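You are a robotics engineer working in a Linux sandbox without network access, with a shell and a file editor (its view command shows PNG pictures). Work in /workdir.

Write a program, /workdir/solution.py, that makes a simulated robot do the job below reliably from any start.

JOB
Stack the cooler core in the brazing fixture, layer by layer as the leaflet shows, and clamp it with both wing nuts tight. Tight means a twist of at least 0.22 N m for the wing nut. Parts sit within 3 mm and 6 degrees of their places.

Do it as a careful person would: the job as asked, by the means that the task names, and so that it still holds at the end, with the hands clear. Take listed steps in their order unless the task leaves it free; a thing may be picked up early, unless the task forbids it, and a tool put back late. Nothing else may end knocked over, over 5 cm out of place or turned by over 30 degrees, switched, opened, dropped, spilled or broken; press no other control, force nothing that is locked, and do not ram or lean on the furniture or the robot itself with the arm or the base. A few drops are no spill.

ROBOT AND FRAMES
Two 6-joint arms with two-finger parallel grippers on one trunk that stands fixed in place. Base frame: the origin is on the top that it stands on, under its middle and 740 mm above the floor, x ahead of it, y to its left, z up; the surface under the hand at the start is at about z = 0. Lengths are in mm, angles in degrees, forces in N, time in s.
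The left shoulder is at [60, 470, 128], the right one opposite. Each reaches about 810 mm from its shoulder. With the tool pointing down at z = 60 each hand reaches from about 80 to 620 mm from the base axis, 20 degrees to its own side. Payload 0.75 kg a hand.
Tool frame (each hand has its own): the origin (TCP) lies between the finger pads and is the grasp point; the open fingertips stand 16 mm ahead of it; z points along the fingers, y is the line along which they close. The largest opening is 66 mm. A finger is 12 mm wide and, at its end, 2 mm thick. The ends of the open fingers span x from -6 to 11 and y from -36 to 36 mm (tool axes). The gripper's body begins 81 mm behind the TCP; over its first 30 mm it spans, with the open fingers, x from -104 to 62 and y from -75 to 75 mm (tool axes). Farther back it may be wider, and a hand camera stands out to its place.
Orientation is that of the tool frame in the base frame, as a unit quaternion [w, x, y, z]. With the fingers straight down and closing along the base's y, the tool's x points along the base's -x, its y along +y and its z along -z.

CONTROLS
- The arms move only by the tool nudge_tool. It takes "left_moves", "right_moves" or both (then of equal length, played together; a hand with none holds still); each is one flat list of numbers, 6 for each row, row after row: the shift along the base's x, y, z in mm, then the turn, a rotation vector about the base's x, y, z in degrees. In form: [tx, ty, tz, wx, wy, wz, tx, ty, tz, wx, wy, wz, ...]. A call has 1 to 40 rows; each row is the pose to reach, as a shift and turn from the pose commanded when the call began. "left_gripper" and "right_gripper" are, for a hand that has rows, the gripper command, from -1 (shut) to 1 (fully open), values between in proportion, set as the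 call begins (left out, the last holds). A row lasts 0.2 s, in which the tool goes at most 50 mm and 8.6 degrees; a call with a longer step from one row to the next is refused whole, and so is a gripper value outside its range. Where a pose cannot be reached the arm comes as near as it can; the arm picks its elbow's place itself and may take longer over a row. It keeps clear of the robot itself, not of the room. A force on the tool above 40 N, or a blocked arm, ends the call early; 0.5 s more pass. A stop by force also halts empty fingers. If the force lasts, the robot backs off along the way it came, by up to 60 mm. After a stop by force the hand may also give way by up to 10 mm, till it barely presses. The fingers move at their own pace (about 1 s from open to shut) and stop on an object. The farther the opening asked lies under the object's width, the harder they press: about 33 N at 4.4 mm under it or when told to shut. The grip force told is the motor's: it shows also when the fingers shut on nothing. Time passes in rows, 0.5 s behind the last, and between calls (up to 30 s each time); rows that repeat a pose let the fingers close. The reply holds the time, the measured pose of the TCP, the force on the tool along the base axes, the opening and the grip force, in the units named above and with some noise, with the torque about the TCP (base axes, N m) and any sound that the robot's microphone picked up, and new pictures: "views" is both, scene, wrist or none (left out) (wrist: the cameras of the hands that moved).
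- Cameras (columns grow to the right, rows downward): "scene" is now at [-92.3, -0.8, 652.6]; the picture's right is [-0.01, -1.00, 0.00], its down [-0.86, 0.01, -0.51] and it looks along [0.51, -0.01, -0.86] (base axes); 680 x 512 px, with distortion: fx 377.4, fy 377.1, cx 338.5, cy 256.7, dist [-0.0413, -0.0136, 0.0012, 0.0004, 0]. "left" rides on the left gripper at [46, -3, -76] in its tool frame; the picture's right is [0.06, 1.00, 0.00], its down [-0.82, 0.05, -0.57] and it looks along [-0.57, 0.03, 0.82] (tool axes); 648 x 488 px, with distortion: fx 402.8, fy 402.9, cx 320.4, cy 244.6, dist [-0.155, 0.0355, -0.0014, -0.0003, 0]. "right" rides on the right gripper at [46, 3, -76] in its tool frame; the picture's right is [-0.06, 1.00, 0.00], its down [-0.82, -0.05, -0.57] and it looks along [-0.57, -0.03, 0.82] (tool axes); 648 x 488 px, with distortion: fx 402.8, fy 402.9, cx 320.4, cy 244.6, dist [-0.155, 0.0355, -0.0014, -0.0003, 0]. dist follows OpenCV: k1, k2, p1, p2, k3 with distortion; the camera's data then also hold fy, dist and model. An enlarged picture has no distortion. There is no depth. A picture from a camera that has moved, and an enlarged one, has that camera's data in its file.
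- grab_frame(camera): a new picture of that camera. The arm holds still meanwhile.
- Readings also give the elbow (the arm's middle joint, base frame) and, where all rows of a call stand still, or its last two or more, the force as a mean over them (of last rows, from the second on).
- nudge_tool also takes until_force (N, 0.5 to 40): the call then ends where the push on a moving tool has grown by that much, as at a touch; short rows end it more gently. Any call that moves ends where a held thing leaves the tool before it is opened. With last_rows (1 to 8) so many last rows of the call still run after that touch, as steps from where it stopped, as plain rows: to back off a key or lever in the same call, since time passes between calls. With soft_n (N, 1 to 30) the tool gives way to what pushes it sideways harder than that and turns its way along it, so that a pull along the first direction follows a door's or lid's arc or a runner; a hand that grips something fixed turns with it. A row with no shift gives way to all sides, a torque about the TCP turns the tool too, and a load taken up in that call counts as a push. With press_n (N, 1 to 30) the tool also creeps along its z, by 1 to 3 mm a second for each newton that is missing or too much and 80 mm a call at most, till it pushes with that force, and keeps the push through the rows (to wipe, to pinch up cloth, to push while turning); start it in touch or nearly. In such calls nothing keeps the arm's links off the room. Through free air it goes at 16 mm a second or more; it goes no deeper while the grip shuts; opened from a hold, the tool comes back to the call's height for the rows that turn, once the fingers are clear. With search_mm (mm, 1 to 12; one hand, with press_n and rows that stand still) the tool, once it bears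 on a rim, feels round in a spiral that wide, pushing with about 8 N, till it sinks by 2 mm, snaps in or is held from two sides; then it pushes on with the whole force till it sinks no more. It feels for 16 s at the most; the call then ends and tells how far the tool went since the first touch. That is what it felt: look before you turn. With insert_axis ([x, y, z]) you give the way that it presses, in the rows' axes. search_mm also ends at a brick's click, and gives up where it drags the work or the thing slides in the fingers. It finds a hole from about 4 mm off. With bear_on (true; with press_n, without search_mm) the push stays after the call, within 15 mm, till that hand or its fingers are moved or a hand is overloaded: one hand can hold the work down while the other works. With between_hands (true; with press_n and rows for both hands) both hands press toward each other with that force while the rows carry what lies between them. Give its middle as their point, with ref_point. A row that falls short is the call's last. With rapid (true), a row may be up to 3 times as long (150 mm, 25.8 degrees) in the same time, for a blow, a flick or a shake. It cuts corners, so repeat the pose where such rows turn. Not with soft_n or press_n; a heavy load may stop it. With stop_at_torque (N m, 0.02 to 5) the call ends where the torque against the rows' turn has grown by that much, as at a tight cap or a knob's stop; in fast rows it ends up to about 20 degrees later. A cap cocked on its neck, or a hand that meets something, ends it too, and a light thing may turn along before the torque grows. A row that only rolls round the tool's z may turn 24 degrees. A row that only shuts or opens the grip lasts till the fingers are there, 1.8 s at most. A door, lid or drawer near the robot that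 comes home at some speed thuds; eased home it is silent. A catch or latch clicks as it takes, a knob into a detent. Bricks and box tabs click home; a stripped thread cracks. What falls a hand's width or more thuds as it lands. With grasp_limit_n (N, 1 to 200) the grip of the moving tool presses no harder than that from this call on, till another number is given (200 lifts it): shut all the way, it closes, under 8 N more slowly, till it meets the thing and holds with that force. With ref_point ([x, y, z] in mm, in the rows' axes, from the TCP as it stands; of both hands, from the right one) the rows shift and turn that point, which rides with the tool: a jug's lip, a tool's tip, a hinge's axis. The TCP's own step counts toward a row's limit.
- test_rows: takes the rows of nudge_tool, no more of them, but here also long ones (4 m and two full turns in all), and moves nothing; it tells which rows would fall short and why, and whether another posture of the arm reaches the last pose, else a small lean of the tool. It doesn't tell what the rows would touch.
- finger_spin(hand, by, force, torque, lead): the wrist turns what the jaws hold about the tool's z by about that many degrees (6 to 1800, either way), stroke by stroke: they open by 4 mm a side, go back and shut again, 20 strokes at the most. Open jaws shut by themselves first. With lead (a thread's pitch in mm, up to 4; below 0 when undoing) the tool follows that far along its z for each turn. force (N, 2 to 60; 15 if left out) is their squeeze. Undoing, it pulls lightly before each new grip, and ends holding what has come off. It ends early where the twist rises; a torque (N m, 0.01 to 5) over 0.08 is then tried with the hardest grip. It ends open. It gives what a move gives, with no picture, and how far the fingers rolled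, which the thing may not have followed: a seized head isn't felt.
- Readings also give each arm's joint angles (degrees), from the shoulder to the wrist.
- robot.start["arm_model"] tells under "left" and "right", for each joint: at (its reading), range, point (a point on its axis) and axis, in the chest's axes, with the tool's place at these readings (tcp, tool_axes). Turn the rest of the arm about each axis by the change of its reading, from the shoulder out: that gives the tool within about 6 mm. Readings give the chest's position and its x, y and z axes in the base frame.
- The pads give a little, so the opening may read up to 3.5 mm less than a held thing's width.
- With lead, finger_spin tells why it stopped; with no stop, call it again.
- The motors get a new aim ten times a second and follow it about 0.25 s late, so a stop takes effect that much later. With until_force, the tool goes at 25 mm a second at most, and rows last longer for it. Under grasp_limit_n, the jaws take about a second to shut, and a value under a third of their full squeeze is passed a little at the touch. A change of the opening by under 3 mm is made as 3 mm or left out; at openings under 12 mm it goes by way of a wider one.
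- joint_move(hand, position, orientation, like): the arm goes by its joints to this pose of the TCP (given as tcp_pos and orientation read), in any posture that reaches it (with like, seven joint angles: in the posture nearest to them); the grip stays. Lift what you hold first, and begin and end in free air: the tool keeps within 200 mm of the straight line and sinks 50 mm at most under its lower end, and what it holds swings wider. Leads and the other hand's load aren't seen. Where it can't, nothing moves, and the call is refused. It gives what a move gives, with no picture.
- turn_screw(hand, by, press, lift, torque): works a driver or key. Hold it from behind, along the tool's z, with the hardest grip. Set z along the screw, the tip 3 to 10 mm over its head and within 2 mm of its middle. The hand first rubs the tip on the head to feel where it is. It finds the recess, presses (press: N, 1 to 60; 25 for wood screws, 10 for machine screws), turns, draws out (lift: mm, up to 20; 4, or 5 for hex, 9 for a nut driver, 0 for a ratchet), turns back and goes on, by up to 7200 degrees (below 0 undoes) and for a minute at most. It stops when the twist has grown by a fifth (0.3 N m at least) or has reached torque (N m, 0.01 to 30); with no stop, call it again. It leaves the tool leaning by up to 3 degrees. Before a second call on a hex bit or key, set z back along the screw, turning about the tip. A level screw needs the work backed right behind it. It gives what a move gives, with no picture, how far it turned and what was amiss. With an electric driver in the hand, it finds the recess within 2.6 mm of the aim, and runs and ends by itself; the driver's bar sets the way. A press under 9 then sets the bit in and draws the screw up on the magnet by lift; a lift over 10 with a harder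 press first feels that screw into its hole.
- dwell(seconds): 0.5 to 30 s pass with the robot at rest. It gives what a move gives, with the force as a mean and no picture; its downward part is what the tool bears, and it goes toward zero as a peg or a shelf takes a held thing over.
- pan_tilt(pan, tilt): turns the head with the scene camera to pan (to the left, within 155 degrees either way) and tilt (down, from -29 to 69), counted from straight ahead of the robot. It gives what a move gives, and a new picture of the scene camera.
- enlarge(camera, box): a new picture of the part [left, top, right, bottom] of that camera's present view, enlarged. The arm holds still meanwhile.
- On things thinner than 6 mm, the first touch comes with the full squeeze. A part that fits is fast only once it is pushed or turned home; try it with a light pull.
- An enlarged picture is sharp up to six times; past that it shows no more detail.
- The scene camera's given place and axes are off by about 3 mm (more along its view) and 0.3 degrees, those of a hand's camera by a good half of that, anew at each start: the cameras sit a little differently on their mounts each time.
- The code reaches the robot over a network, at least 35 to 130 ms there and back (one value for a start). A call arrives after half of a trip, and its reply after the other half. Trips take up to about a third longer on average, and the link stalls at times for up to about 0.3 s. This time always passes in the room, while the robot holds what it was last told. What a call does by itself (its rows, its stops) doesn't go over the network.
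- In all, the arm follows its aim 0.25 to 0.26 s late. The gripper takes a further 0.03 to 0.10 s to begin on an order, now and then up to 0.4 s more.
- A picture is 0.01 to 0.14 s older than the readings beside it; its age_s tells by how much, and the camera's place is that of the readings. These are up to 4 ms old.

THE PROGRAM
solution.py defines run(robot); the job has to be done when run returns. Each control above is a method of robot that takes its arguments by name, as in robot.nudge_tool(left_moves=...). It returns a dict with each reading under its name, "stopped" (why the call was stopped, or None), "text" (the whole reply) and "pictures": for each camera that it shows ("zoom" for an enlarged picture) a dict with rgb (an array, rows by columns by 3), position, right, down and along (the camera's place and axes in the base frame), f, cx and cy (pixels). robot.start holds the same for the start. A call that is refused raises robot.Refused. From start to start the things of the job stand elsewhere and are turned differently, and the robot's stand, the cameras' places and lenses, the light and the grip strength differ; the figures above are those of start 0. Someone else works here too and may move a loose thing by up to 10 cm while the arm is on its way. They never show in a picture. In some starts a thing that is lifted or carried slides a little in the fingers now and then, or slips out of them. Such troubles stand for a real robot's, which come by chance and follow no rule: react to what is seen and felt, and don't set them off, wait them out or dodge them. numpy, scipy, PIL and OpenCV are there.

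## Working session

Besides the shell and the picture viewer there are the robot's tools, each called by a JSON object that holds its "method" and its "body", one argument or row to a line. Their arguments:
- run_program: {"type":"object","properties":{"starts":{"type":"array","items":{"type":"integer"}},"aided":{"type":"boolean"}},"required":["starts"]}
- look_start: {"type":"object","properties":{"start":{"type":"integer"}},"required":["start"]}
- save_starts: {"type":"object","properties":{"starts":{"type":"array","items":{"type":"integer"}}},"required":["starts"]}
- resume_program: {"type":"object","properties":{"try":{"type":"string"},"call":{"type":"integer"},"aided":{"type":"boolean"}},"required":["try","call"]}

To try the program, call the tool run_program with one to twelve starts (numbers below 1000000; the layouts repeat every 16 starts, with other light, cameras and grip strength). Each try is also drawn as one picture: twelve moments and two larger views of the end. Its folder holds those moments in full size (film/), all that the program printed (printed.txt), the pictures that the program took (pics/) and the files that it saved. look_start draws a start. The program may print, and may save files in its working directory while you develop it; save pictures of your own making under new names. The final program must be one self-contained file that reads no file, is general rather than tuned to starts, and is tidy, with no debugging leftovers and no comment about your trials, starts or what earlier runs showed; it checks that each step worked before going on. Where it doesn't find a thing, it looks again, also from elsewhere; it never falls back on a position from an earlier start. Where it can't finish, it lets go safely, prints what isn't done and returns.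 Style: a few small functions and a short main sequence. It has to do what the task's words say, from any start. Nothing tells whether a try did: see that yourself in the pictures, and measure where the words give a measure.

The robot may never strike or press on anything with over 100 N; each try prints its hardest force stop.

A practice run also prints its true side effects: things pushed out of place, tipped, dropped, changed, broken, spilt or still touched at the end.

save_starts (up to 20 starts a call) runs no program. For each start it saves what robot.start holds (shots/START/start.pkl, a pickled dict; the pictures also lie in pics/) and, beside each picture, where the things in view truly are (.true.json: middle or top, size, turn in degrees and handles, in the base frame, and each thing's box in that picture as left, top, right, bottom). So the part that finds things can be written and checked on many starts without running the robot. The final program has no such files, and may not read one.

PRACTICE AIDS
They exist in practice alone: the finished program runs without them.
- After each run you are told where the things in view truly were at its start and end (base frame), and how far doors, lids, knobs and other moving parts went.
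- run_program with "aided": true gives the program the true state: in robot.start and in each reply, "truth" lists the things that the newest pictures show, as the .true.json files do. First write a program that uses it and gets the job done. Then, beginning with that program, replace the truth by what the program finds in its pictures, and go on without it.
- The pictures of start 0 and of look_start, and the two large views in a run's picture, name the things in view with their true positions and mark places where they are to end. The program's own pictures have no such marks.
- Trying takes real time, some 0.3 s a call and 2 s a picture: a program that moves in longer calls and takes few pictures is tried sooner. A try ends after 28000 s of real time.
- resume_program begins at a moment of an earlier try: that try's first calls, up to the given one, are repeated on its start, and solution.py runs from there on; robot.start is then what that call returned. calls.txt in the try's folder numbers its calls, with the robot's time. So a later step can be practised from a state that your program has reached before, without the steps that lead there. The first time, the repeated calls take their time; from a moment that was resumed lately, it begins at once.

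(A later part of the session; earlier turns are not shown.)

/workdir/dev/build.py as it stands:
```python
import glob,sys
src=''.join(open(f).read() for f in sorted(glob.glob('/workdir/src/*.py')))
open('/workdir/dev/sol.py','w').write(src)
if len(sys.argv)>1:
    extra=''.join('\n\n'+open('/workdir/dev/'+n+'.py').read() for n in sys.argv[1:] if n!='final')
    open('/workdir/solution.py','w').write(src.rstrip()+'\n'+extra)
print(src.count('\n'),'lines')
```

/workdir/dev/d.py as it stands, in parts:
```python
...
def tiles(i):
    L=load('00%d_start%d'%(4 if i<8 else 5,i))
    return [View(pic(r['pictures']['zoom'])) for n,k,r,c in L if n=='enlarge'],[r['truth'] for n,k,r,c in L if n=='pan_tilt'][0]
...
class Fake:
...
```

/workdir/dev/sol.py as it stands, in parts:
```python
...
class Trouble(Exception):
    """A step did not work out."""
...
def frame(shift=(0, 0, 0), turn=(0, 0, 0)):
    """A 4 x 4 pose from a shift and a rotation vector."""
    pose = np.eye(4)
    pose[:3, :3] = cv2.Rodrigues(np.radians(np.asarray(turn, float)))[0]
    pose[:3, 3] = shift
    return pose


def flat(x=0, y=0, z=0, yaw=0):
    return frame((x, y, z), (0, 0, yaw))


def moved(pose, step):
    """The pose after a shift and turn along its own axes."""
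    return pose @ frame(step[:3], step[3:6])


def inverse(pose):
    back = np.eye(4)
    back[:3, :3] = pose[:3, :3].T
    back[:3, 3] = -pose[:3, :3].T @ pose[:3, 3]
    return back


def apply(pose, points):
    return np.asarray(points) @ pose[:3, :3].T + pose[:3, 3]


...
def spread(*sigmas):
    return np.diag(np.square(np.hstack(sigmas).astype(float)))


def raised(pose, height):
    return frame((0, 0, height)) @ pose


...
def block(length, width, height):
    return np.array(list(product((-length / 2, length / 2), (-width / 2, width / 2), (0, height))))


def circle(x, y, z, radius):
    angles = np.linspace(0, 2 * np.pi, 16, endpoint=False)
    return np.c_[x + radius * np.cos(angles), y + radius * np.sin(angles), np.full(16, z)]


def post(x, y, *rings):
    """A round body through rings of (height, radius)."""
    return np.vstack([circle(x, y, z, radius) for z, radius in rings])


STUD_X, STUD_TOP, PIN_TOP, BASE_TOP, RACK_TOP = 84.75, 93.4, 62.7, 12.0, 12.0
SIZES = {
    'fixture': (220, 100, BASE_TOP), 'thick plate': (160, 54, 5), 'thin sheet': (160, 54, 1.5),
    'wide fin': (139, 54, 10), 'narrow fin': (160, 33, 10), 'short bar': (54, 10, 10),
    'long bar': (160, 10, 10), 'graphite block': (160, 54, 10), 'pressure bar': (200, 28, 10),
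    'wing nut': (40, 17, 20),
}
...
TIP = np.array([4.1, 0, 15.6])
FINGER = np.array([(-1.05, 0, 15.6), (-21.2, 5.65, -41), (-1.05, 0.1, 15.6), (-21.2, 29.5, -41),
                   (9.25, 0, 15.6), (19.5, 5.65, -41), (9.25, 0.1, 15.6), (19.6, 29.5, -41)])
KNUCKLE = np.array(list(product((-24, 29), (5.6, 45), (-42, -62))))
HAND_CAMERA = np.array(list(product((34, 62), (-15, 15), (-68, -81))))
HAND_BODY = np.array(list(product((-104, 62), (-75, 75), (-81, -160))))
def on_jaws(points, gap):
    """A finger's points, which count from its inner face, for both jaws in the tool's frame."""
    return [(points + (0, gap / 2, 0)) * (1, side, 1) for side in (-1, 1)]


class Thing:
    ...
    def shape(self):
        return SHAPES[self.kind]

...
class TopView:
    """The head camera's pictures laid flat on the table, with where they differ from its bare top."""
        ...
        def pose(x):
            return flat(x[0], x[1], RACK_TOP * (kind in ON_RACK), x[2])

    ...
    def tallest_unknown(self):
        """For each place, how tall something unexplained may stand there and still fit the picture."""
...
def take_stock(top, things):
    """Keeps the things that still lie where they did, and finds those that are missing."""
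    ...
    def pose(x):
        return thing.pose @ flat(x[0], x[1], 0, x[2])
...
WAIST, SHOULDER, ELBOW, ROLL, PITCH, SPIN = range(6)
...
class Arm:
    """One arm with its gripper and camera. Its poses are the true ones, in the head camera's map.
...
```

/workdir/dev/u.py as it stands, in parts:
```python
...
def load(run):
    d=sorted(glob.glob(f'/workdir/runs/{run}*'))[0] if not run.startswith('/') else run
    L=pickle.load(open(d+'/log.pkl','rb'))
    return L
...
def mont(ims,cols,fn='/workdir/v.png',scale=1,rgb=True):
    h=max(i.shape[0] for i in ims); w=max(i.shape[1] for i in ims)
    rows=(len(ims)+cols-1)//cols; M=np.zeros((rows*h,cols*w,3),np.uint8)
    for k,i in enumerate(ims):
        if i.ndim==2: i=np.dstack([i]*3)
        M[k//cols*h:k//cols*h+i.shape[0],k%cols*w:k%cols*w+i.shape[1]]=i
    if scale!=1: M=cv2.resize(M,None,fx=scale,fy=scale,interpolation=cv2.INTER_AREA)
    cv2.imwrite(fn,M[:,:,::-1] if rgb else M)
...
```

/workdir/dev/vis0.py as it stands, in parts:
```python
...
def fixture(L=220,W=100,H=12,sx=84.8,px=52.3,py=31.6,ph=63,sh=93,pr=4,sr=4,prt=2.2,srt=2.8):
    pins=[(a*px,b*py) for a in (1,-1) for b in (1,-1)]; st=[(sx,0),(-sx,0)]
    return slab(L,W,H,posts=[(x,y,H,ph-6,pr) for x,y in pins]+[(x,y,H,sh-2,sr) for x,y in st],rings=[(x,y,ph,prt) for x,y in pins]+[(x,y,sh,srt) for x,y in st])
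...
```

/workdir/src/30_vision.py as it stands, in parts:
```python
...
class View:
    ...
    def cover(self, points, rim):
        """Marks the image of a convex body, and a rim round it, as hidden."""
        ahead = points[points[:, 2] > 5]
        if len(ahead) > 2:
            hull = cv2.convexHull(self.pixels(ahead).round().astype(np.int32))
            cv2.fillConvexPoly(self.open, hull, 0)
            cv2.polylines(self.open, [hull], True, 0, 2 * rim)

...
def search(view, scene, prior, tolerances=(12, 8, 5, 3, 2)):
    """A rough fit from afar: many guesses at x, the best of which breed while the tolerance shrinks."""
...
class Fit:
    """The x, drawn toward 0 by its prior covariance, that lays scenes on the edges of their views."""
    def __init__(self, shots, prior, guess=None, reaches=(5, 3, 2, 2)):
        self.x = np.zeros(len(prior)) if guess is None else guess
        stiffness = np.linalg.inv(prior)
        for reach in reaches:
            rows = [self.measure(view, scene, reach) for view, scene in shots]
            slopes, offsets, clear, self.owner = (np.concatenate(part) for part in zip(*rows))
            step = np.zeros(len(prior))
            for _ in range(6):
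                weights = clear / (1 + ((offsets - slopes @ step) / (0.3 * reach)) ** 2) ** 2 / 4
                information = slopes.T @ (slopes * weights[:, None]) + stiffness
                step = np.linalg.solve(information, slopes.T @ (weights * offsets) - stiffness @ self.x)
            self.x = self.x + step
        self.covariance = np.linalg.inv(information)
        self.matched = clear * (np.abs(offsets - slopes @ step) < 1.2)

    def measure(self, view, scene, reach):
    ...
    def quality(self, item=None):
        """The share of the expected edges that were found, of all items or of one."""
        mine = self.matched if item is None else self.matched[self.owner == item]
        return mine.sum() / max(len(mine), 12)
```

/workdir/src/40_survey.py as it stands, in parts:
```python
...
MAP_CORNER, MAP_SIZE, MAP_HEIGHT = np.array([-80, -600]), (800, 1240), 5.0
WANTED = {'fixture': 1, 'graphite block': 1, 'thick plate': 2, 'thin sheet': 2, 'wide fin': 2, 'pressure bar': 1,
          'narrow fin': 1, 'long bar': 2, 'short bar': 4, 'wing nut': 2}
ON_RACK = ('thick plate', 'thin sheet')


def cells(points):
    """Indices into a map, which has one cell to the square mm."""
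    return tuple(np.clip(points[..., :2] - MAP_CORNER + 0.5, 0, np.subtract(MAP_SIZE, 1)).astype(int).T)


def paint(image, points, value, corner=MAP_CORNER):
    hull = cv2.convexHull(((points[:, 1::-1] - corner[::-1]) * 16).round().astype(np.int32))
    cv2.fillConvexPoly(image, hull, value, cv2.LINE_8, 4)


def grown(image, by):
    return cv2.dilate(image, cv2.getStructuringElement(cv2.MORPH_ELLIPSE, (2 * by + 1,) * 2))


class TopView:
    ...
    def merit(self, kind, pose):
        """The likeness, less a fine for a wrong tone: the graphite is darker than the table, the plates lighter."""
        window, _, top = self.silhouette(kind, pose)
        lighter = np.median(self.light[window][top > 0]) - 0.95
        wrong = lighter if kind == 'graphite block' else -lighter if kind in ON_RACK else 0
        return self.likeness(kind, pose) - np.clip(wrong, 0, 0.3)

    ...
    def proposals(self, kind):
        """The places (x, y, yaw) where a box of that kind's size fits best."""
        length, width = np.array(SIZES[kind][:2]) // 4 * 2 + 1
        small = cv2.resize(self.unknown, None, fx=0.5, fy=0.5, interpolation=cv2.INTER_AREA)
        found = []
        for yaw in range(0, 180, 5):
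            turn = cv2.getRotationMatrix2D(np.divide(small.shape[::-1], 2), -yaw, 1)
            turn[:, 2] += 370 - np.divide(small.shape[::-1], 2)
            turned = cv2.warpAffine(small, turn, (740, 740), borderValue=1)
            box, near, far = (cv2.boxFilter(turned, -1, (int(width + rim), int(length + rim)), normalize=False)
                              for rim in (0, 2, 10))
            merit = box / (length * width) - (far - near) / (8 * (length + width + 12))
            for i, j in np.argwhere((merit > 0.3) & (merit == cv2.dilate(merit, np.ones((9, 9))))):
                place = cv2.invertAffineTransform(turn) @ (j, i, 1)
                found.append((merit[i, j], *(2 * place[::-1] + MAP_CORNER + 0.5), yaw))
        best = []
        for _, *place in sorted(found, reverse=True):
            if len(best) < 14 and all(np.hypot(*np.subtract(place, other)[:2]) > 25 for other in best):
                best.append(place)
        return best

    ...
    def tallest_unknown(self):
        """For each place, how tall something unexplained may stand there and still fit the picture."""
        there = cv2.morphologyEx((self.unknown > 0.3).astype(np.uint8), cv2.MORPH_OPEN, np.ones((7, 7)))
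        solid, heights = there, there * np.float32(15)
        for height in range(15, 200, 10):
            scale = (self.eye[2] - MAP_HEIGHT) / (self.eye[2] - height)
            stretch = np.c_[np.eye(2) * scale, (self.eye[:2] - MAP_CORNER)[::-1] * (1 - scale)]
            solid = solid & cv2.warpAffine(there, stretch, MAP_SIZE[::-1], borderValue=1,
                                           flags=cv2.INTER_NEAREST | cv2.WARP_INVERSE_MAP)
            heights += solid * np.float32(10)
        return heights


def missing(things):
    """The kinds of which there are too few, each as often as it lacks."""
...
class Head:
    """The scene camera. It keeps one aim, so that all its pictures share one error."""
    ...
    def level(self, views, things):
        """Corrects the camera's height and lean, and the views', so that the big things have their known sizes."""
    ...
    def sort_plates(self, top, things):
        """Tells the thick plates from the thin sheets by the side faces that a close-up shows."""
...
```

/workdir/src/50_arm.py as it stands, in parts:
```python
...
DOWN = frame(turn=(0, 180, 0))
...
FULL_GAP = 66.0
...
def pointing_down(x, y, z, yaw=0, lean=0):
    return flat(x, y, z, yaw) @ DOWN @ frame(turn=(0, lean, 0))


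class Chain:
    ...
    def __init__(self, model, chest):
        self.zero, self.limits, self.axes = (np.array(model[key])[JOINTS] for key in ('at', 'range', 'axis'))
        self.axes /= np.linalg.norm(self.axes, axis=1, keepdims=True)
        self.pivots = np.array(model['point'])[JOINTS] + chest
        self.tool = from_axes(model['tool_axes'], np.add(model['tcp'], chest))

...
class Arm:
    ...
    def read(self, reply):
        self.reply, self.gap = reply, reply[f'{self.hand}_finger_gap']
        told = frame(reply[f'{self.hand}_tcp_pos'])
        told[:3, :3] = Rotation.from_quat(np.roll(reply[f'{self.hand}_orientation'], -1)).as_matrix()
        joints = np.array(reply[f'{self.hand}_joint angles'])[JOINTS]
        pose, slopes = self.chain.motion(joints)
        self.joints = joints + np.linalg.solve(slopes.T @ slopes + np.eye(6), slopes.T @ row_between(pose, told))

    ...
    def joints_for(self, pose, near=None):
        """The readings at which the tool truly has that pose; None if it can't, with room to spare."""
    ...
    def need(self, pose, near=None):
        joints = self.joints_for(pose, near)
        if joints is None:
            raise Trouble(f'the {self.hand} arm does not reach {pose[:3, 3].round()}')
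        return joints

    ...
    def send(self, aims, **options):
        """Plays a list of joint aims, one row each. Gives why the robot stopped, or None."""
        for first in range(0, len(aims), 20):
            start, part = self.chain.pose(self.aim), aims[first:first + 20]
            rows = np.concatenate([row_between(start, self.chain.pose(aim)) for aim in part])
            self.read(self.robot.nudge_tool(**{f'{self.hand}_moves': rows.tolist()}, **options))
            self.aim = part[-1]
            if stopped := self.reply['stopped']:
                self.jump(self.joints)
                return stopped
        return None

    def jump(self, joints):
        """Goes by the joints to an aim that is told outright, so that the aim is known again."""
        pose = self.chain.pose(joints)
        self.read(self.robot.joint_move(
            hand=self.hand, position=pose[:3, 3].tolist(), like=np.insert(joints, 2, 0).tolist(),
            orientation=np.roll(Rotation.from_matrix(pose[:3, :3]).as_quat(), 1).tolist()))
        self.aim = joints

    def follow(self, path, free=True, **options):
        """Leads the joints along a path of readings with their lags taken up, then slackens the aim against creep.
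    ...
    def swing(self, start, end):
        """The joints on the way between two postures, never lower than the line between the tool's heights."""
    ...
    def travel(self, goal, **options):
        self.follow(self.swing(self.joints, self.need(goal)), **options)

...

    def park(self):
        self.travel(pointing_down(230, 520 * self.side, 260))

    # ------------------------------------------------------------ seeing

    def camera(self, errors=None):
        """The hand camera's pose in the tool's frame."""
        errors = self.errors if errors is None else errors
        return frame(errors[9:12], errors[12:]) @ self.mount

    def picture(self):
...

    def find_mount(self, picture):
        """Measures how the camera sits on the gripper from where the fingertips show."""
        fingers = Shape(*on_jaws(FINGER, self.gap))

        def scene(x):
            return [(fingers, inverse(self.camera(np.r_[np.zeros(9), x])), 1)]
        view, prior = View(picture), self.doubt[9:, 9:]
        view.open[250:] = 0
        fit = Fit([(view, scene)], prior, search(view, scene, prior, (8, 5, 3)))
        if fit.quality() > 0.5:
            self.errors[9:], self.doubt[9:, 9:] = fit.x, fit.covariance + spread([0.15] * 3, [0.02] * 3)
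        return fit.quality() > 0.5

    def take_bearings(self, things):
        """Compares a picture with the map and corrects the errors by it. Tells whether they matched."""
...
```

View /workdir/v.png

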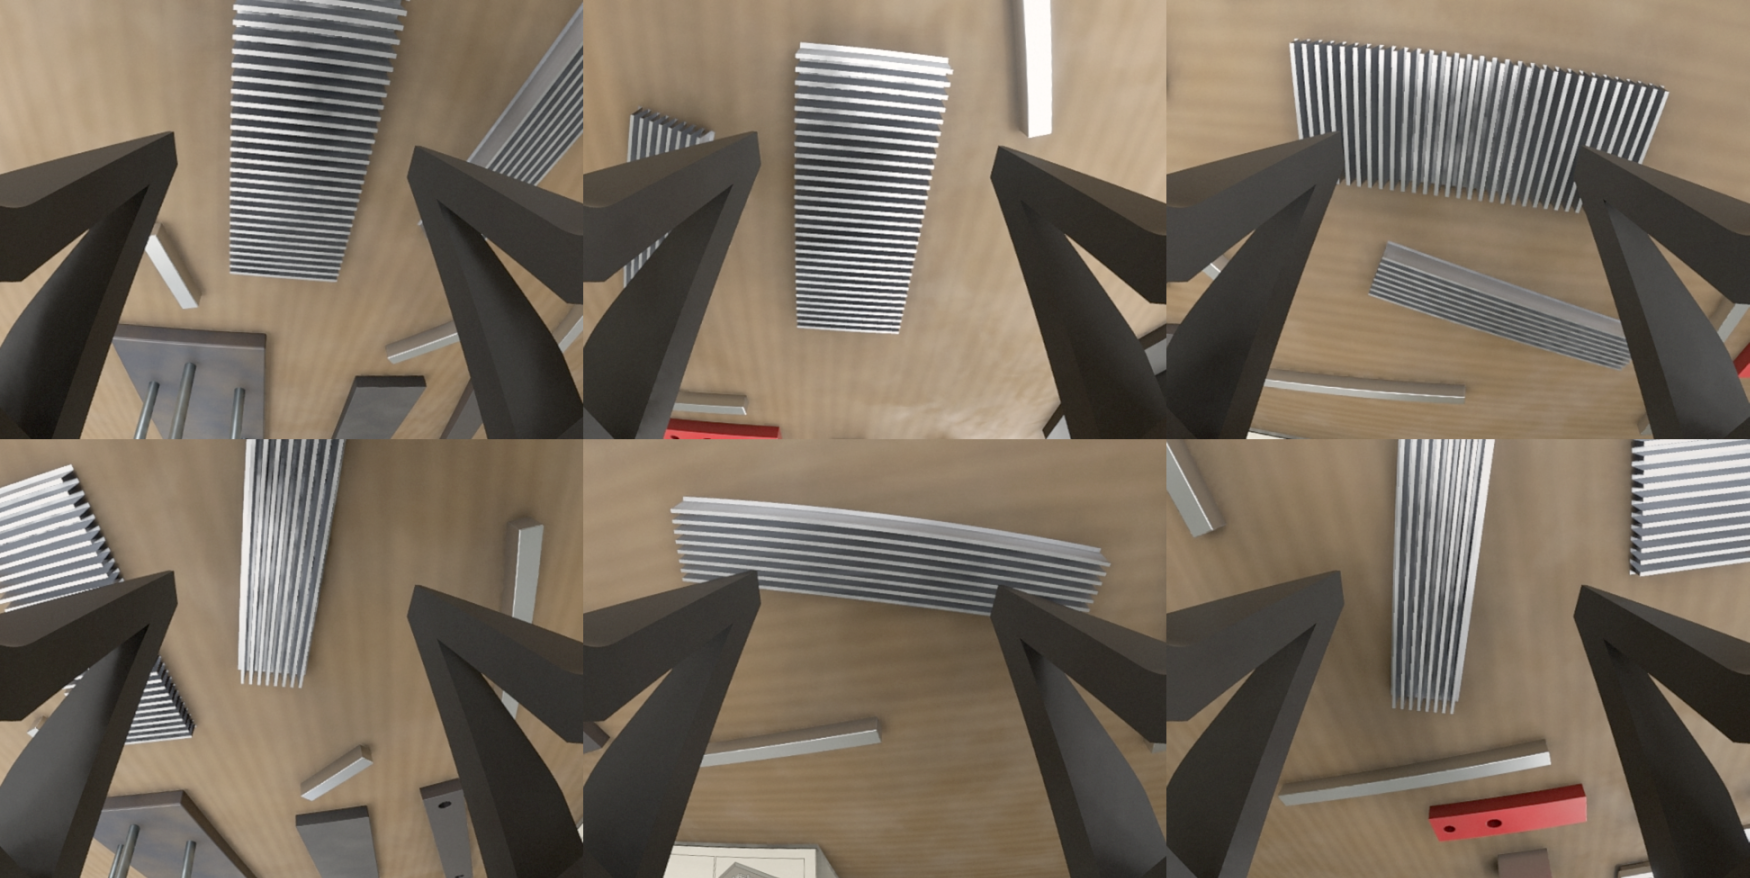

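```bash
cd /workdir/dev; python3 - <<'E'
from d import *
L=load('008_start21')
a=Arm(Fake(L),'right')
for e in (2,8,14,20,30,40):
    j=a.joints.copy(); j[ELBOW]=e; p=a.chain.pose(j); w=p[:3,3]-200*p[:3,2]; print(e,np.linalg.norm(w-a.chain.pivots[SHOULDER]))
print(a.chain.axes,a.chain.tool)
print([ (n,r.get('text','')[:600]) for n,k,r,_ in L[20:22]])
views,tr=tiles(0)
print(tr[0])
t=time.time(); top=TopView(views); th=take_stock(top,[]); H=top.tallest_unknown(); print(time.time()-t)
im=cv2.applyColorMap(np.clip(H*1.25,0,255).astype(np.uint8),cv2.COLORMAP_JET)
g=np.clip(top.light*120,0,255).astype(np.uint8)
mont([np.dstack([g]*3)[::-1,::-1],im[::-1,::-1]],1,rgb=False,scale=0.8)
E
```

```text
2 603.8752313657159
8 605.6171114066942
14 605.6991907052158
20 604.1212442250525
30 597.8161931105072
40 586.9618440215811
[[ 0.    0.    1.  ]
 [-0.77  0.64  0.  ]
 [-0.77  0.64  0.  ]
 [ 0.64  0.76  0.14]
 [-0.77  0.64 -0.  ]
 [-0.01 -0.01 -1.  ]] [[  -1.     -0.     -0.01  307.4 ]
 [  -0.      1.     -0.01 -176.2 ]
 [   0.01   -0.01   -1.    261.9 ]
 [   0.      0.      0.      1.  ]]
[('nudge_tool', 'time: 38.5\nleft_tcp_pos: [289.7, 326.3, 183.3]\nleft_orientation: [0.097, 0.671, 0.727, -0.106]\nleft_wrist_force: [5.8, -1.1, 2.2]\nleft_torque: [0.07, 0.24, -0.11]\nleft_finger_gap: 66.1\nleft_grasp_force: 0.1\nleft_joint angles: [20.7, -20.4, 0.0, 121.0, 16.1, 74.2, -68.5]\nleft_elbow: [14.0, 487.0, 430.1]\nright_tcp_pos: [230.7, -520.7, 257.0]\nright_orientation: [-0.008, 0.001, 1.0, 0.002]\nright_wrist_force: [1.3, 0.2, 0.9]\nright_torque: [-0.04, 0.0, -0.01]\nright_finger_gap: 66.1\nright_grasp_force: 0.0\nright_joint angles: [-16.4, -33.4, 0.0, 114.7, -0.1, 99.7, -16.4]\nright_elbow: [-51.1, -437.0, 4'), ('nudge_tool', 'time: 39.5\nleft_tcp_pos: [286.5, 328.0, 181.3]\nleft_orientation: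 [0.101, 0.683, 0.715, -0.104]\nleft_wrist_force: [4.8, -2.2, 2.8]\nleft_torque: [0.09, 0.16, -0.09]\nleft_finger_gap: 66.1\nleft_grasp_force: 0.1\nleft_joint angles: [20.5, -21.3, 0.0, 122.1, 16.3, 73.7, -70.8]\nleft_elbow: [10.2, 488.9, 428.7]\nright_tcp_pos: [230.7, -520.7, 257.0]\nright_orientation: [-0.008, 0.001, 1.0, 0.002]\nright_wrist_force: [0.0, 0.2, -0.2]\nright_torque: [0.0, -0.04, -0.01]\nright_finger_gap: 66.1\nright_grasp_force: 0.1\nright_joint angles: [-16.4, -33.4, 0.0, 114.7, -0.1, 99.7, -16.4]\nright_elbow: [-51.1, -437.0, ')]
{'name': 'thick side plate', 'centre': [502.0, -165.0, 15.0], 'size': [160.0, 54.0, 5.0], 'yaw': -90.0, 'tilt': 0, 'foot_top_z': [12.0, 17.0]}
5.978584051132202
```

View /workdir/v.png

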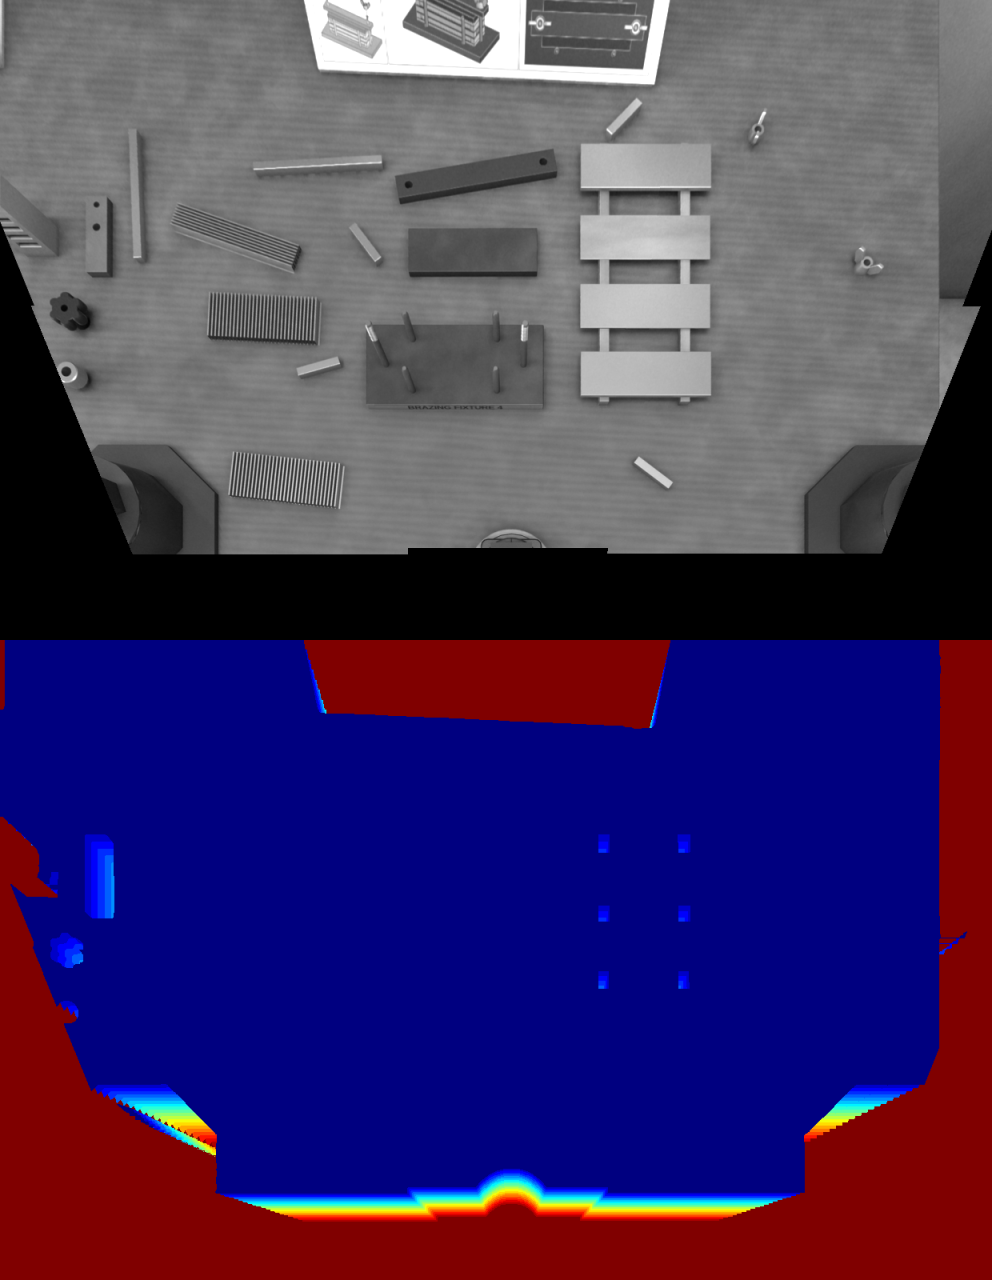

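```bash
cd /workdir; python3 - <<'E'
import re
def sub(fn,a,b):
    s=open(fn).read(); assert s.count(a)==1,(fn,a,s.count(a)); open(fn,'w').write(s.replace(a,b))
sub('src/30_vision.py','''        self.matched = clear * (np.abs(offsets - slopes @ step) < 1.2)
''','''        self.matched, self.slopes = clear * (np.abs(offsets - slopes @ step) < 1.2), slopes
''')
s=open('src/30_vision.py').read()
s+='''
    def support(self, unknowns):
        """The least share that was found of the edges that tell one of these unknowns."""
        telling = self.slopes[:, unknowns] ** 2
        return (self.matched @ telling / (telling.sum(0) + 1)).min()


def locate(view, thing, doubt, screens=()):
    """Corrects a thing's pose by a view. Gives the doubt that is left, or None if the thing doesn't show there."""
    back = inverse(view.pose)
    screens = [(other.shape, back @ other.pose, 0) for other in screens if other is not thing]

    def scene(x):
        return [(thing.shape, back @ moved(thing.pose, x), 1), *screens]
    fit = Fit([(view, scene)], doubt, search(view, scene, doubt))
    if fit.quality() < 0.45 or fit.support([0, 1]) < 0.25:
        return None
    thing.pose = moved(thing.pose, fit.x)
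    return fit.covariance
'''
open('src/30_vision.py','w').write(s)
sub('src/40_survey.py','''                place = cv2.invertAffineTransform(turn) @ (j, i, 1)
                found.append((merit[i, j], *(2 * place[::-1] + MAP_CORNER + 0.5), yaw))
''','''                place = 2 * (cv2.invertAffineTransform(turn) @ (j, i, 1))[::-1] + MAP_CORNER + 0.5
                found.append((merit[i, j], *(place + (self.eye[:2] - place) * rise), yaw))
''')
sub('src/40_survey.py','''        found = []
        for yaw in range(0, 180, 5):
''','''        found, rise = [], (RACK_TOP * (kind in ON_RACK) + SIZES[kind][2] / 2 - MAP_HEIGHT) / self.eye[2]
        for yaw in range(0, 180, 5):
''')
sub('src/40_survey.py','''        return heights


def missing''','''        heights[:45 - MAP_CORNER[0]] = 0
        for x, y, rings in ROBOT:
            paint(heights, circle(x, y, 0, rings[0][1] + 15), 0)
        return heights


def missing''')
sub('src/40_survey.py','''ON_RACK = ('thick plate', 'thin sheet')
''','''ON_RACK = ('thick plate', 'thin sheet')
ROBOT = [(0, 0, [(25, 55), (700, 30)]), (60, 470, [(20, 105), (250, 70)]), (60, -470, [(20, 105), (250, 70)])]
''')
sub('src/50_arm.py','''                self.jump(self.joints)
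''','''                self.aim = self.joints - self.lags.mean(1)
''')
sub('src/50_arm.py','''        self.axes /= np.linalg''','''        self.limits[ELBOW, 0] = 19
        self.axes /= np.linalg''')
sub('src/50_arm.py','''    def park(self):
        self.travel(pointing_down(230, 520 * self.side, 260))
''','''    def park(self):
        joints = self.need(pointing_down(230, 520 * self.side, 260))
        if np.abs(joints - self.joints).max() > 8:
            self.follow(self.swing(self.joints, joints))
            self.jump(self.aim)

    def stretch(self, poses):
        """How far the wrist is from the shoulder at a pose."""
        return np.linalg.norm(poses[..., :3, 3] - 200 * poses[..., :3, 2] - self.chain.pivots[SHOULDER], axis=-1)
''')
sub('src/50_arm.py','''    def find_mount(self''','''    def hide_in(self, view):
        """Masks the gripper in a view of the head camera."""
        for body in on_jaws(FINGER, self.gap) + on_jaws(KNUCKLE, self.gap) + [HAND_CAMERA, HAND_BODY]:
            view.cover(apply(inverse(view.pose) @ self.pose, body), 6)
        return view

    def find_mount(self''')
E
cat > src/60_bench.py <<'E'


# ---------------------------------------------------------------- the bench, and where a hand fits

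GRIPS = {  # the width between the jaws, the fingertips' height above the underside, the squeeze in N
    'thick plate': (54, 0, 25), 'thin sheet': (54, -3, 12), 'wide fin': (54, 2, 12), 'narrow fin': (33, 4.5, 12),
    'short bar': (54, 2, 20), 'long bar': (10, 4.5, 25), 'graphite block': (54, 2, 25),
    'pressure bar': (28, 2, 200), 'wing nut': (40, 4, 200),
}
TRAVEL_HEIGHT, LOOK_HEIGHT = 140, 30
HALF_TURN = flat(yaw=180)


def lattice(corners, spacing):
    """Points all through a body that is given by its eight corners."""
    points = np.reshape(corners, (2, 2, 2, 3)).astype(float)
    for axis in range(3):
        ends = np.moveaxis(points, axis, 0)
        count = int(np.linalg.norm(ends[1] - ends[0], axis=-1).max() / spacing[axis]) + 2
        points = np.moveaxis(np.linspace(ends[0], ends[1], count), 0, axis)
    return points.reshape(-1, 3)


FINGER_POINTS = np.vstack([lattice(FINGER, (6, 6, 3)), lattice(KNUCKLE, (7, 7, 30))])
BODY_POINTS = np.vstack([lattice(HAND_CAMERA, (7, 7, 30)), lattice(HAND_BODY, (8, 8, 90))])


def opening(kind):
    return min(GRIPS[kind][0] + 14, FULL_GAP)


def holds(kind, upright):
    """The tool's poses in a thing's frame, cheapest first, with what their lean and their way off its middle cost."""
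    endwise, nut = kind in ('short bar', 'wing nut'), kind == 'wing nut'
    offsets = [-TIP[0]] if nut else [0] if endwise else [0, -10, 10, -20, 20]
    found = []
    for lean, offset in product([0] if upright else range(-25, 26, 5), offsets):
        height = GRIPS[kind][1] + 5.15 * abs(np.sin(np.radians(lean)))
        hold = flat(yaw=90 * endwise) @ pointing_down(offset, 0, height, 0, lean) @ frame(-TIP)
        found.append(((lean / 10) ** 2 + (offset / (7 if kind == 'pressure bar' else 12)) ** 2, hold))
    return sorted(found, key=lambda entry: entry[0])


class Bench:
    """The robot, the things of the job, and a map of how high everything stands."""

    def __init__(self, robot):
        self.arms = [Arm(robot, hand) for hand in ('left', 'right')]
        for arm in self.arms:
            arm.park()
            if not any(arm.find_mount(picture) for picture in arm.first_pictures()):
                raise Trouble(f'the {arm.hand} camera does not show its fingers')
        self.head, self.things = Head(robot), []
        views = self.head.tiles()
        self.head.level(views, take_stock(TopView(views), []))
        self.survey(views)
        if 'fixture' in missing(self.things):
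            raise Trouble('the fixture is not to be seen')
        self.fixture = next(thing for thing in self.things if thing.kind == 'fixture')
        self.check_fixture()
        for arm in self.arms:
            self.calibrate(arm)

    def survey(self, views=None):
        """Maps the table anew with both arms out of the way."""
        for arm in self.arms:
            arm.park()
        top, known = TopView(views or self.head.tiles()), self.things
        self.things = take_stock(top, known)
        if any(thing.kind in ON_RACK and thing not in known for thing in self.things):
            self.head.sort_plates(top, self.things)
        self.unknown = grown(top.tallest_unknown(), 2)
        self.room = cv2.distanceTransform((np.maximum(self.unknown, self.heights()) < 100).astype(np.uint8),
                                          cv2.DIST_L2, 5)

    def close_up(self):
        return self.head.close_up(apply(self.fixture.pose, self.fixture.shape.points))

    def check_fixture(self):
        locate(self.close_up(), self.fixture, spread(1, 1, 0.3, 0.05, 0.05, 0.5), self.stack())

    def calibrate(self, arm):
        """Lets an arm take its bearings from several sides."""
        (x, y), side = self.fixture.pose[:2, 3], arm.side
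        matched = 0
        for place in [(x, y + 130 * side, 230, -90 * side, 0), (x + 140, 200 * side, 200, 0, 0),
                      (x + 30, 330 * side, 180, -90 * side, -15), (x, y + 50 * side, 150, -90 * side, 10),
                      (x + 120, 170 * side, 160, -150 * side, 0), (x + 170, 280 * side, 160, -40 * side, 15)]:
            if arm.joints_for(pointing_down(*place)) is not None:
                arm.travel(pointing_down(*place))
                matched += arm.take_bearings(self.things)
        arm.park()
        if matched < 3:
            raise Trouble(f'the {arm.hand} arm did not find its bearings')

    def stack(self):
        return [thing for thing in self.things if thing.stacked]

    def loose(self, kind):
        return [thing for thing in self.things if thing.kind == kind and not thing.stacked]

    def heights(self, without=None):
        """The map of the robot and the known things; the stack is left out, as the fingers only meet its sides."""
        bodies = [post(x, y, ring) for x, y, rings in ROBOT for ring in rings]
        for thing in self.things:
            if thing is not without and not thing.stacked:
                bodies += [apply(thing.pose, body) for body in thing.shape.bodies]
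        heights = np.zeros(MAP_SIZE, np.float32)
        for body in sorted(bodies, key=lambda body: body[:, 2].max()):
            paint(heights, body, body[:, 2].max())
        return grown(heights, 2)

    def hover(self, arm, pose):
        """The nearest pose at travelling height, within reach, where the hand has room to turn."""
        shifts = np.array([(x, y, TRAVEL_HEIGHT - pose[2, 3]) for x, y in product(range(-200, 201, 10), repeat=2)])
        poses = np.repeat(pose[None], len(shifts), 0)
        poses[:, :3, 3] += shifts
        fine = (arm.stretch(poses) < 590) & (self.room[cells(poses[:, :3, 3] - 90 * pose[:3, 2])] > 135)
        return poses[np.argmin(np.linalg.norm(shifts, axis=1) + 1e3 * ~fine)]

    def effort(self, arm, pose, kind, rise, heights):
        """What it costs an arm to come down to a pose, the last part straight; inf if it can't."""
        high = raised(pose, rise)
        if max(arm.stretch(pose), arm.stretch(high)) > 603:
            return np.inf
        hover = self.hover(arm, high)
        postures = [arm.joints_for(p) for p in (pose, high, hover)]
        if any(joints is None for joints in postures) or np.ptp(postures, axis=0).max() > 100:
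            return np.inf
        hand = np.vstack([*on_jaws(FINGER_POINTS, opening(kind)), BODY_POINTS])
        way = [apply(high, hand) + share * (hover - high)[:3, 3] for share in np.linspace(0, 1, 6)]
        points = np.vstack([apply(pose, hand), *way])
        known, unknown = ((ground[cells(points)] > np.maximum(points[:, 2] - 3, 0)).sum()
                          for ground in (heights, self.unknown))
        straight = max(0, 45 - min(joints[ELBOW] for joints in postures[:2])) / 15
        return straight ** 2 + 30 * (known > 0) + known + 4 * (unknown > 0) + unknown / 50

    def plan(self, thing, start, goal, rise, upright=False):
        """The cheapest way to carry a thing between two poses: (cost, arm, hold, start, goal)."""
        best, heights = (np.inf, None, None, None, None), self.heights(without=thing)

        def easier_way_round(arm, hold, pose, rise):
            return min(((self.effort(arm, p @ hold, thing.kind, rise, heights), p) for p in (pose, pose @ HALF_TURN)),
                       key=lambda entry: entry[0])
        for (cost, hold), arm in product(holds(thing.kind, upright), self.arms):
            if cost < best[0]:
                taking, taken = easier_way_round(arm, hold, start, LOOK_HEIGHT)
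                if cost + taking < best[0]:
                    leaving, left = easier_way_round(arm, hold, goal, rise)
                    if cost + taking + leaving < best[0]:
                        best = cost + taking + leaving, arm, hold, taken, left
        return best

    def free_spots(self, thing):
        """Bare places on the table for a thing, those that both arms reach best coming first."""
        taken = grown(np.uint8(np.maximum(self.unknown, self.heights(without=thing)) > 0), 16)
        outline = lattice(block(*thing.size), (10, 10, 99))
        spots = [flat(x, y, 0, yaw) for x, y, yaw in product(range(140, 480, 20), range(-300, 301, 20), (0, 45, 90, 135))]
        spots = [spot for spot in spots if not taken[cells(apply(spot, outline))].any()]
        return sorted(spots, key=lambda spot: max(arm.stretch(spot @ DOWN) for arm in self.arms))
E
python3 - <<'E'
def sub(fn,a,b):
    s=open(fn).read(); assert s.count(a)==1,(fn,a,s.count(a)); open(fn,'w').write(s.replace(a,b))
sub('/workdir/src/50_arm.py','''    def find_mount(self''','''    def first_pictures(self):
        yield self.robot.start['pictures'][self.hand]
        yield self.robot.grab_frame(camera=self.hand)['pictures'][self.hand]

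    def find_mount(self''')
E
cd dev; python3 build.py; cat t4.py
```

```text
1049 lines
from d import *
def compare(things,tr):
    out=[]
    for t in true_things(tr):
        c=[u for u in things if u.kind==t.kind or (u.kind in ON_RACK and t.kind in ON_RACK)]
        if not c: out.append(t.kind+' NONE'); continue
        u=min(c,key=lambda u:np.linalg.norm(u.pose[:2,3]-t.pose[:2,3])); e=u.pose[:2,3]-t.pose[:2,3]; a=(yaw_of(u.pose)-yaw_of(t.pose)+90)%180-90
        out.append((t.kind,*e.round(1),round(a,1),t.pose[:2,3]))
    return out
def rigid(c):
    P=np.array([x[4] for x in c]); E=np.array([x[1:3] for x in c]); w=np.ones(len(P))
    for _ in range(8):
        A=np.zeros((len(P),2,3)); A[:,0,0]=1; A[:,1,1]=1; A[:,0,2]=-P[:,1]; A[:,1,2]=P[:,0]
        m=np.linalg.lstsq((A*w[:,None,None]).reshape(-1,3),(E*w[:,None]).ravel(),rcond=None)[0]; R=E-A@m; w=1/(1+(R**2).sum(1))
    return m*[1,1,57.3],R
if __name__=='__main__':
  ims=[]
  for i in map(int,sys.argv[1:]):
    V,tr=tiles(i); t0=time.time(); top=TopView(V); th=take_stock(top,[]); t1=time.time(); E=level_head(top,th); t2=time.time()
    for v in V: v.pose=E@v.pose
    n1=len(th); top=TopView(V); u0=top.unknown.copy(); th=take_stock(top,[]); q=[top.sharpen(t) for t in th]
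    ex=top.unknown; top.unknown=u0
    print(i,n1,len(th),'%.1f %.1f s'%(t1-t0,t2-t1),' '.join('%s:%.0f/%.0f'%(t.kind[:1]+t.kind.split()[-1][0],100*top.likeness(t.kind,t.pose),100*qq) for t,qq in zip(th,q)), [t.pose[:2,3].round() for t in th if t.kind=='fixture'])
    c=compare(th,tr); ok=[x for x in c if len(x)==5]; m,R=rigid(ok)
    print('    ',(E@np.r_[top.eye,1])[2].round(1)-top.eye[2].round(1),turn_of(E)[:2],m,np.median(np.abs(R)).round(2),[(x[0],*map(float,r.round(1)),float(x[3])) for x,r in zip(ok,R) if np.hypot(*r)>1.6 or abs(x[3]-m[2])>2],[x for x in c if len(x)!=5])
    top.unknown=ex; H=top.tallest_unknown(); im=np.dstack([top.filled*255,top.filled*255-ex*160,H]).astype(np.uint8); ims.append(im[::-1,::-1])
  mont(ims[:6],2,scale=.55)
```

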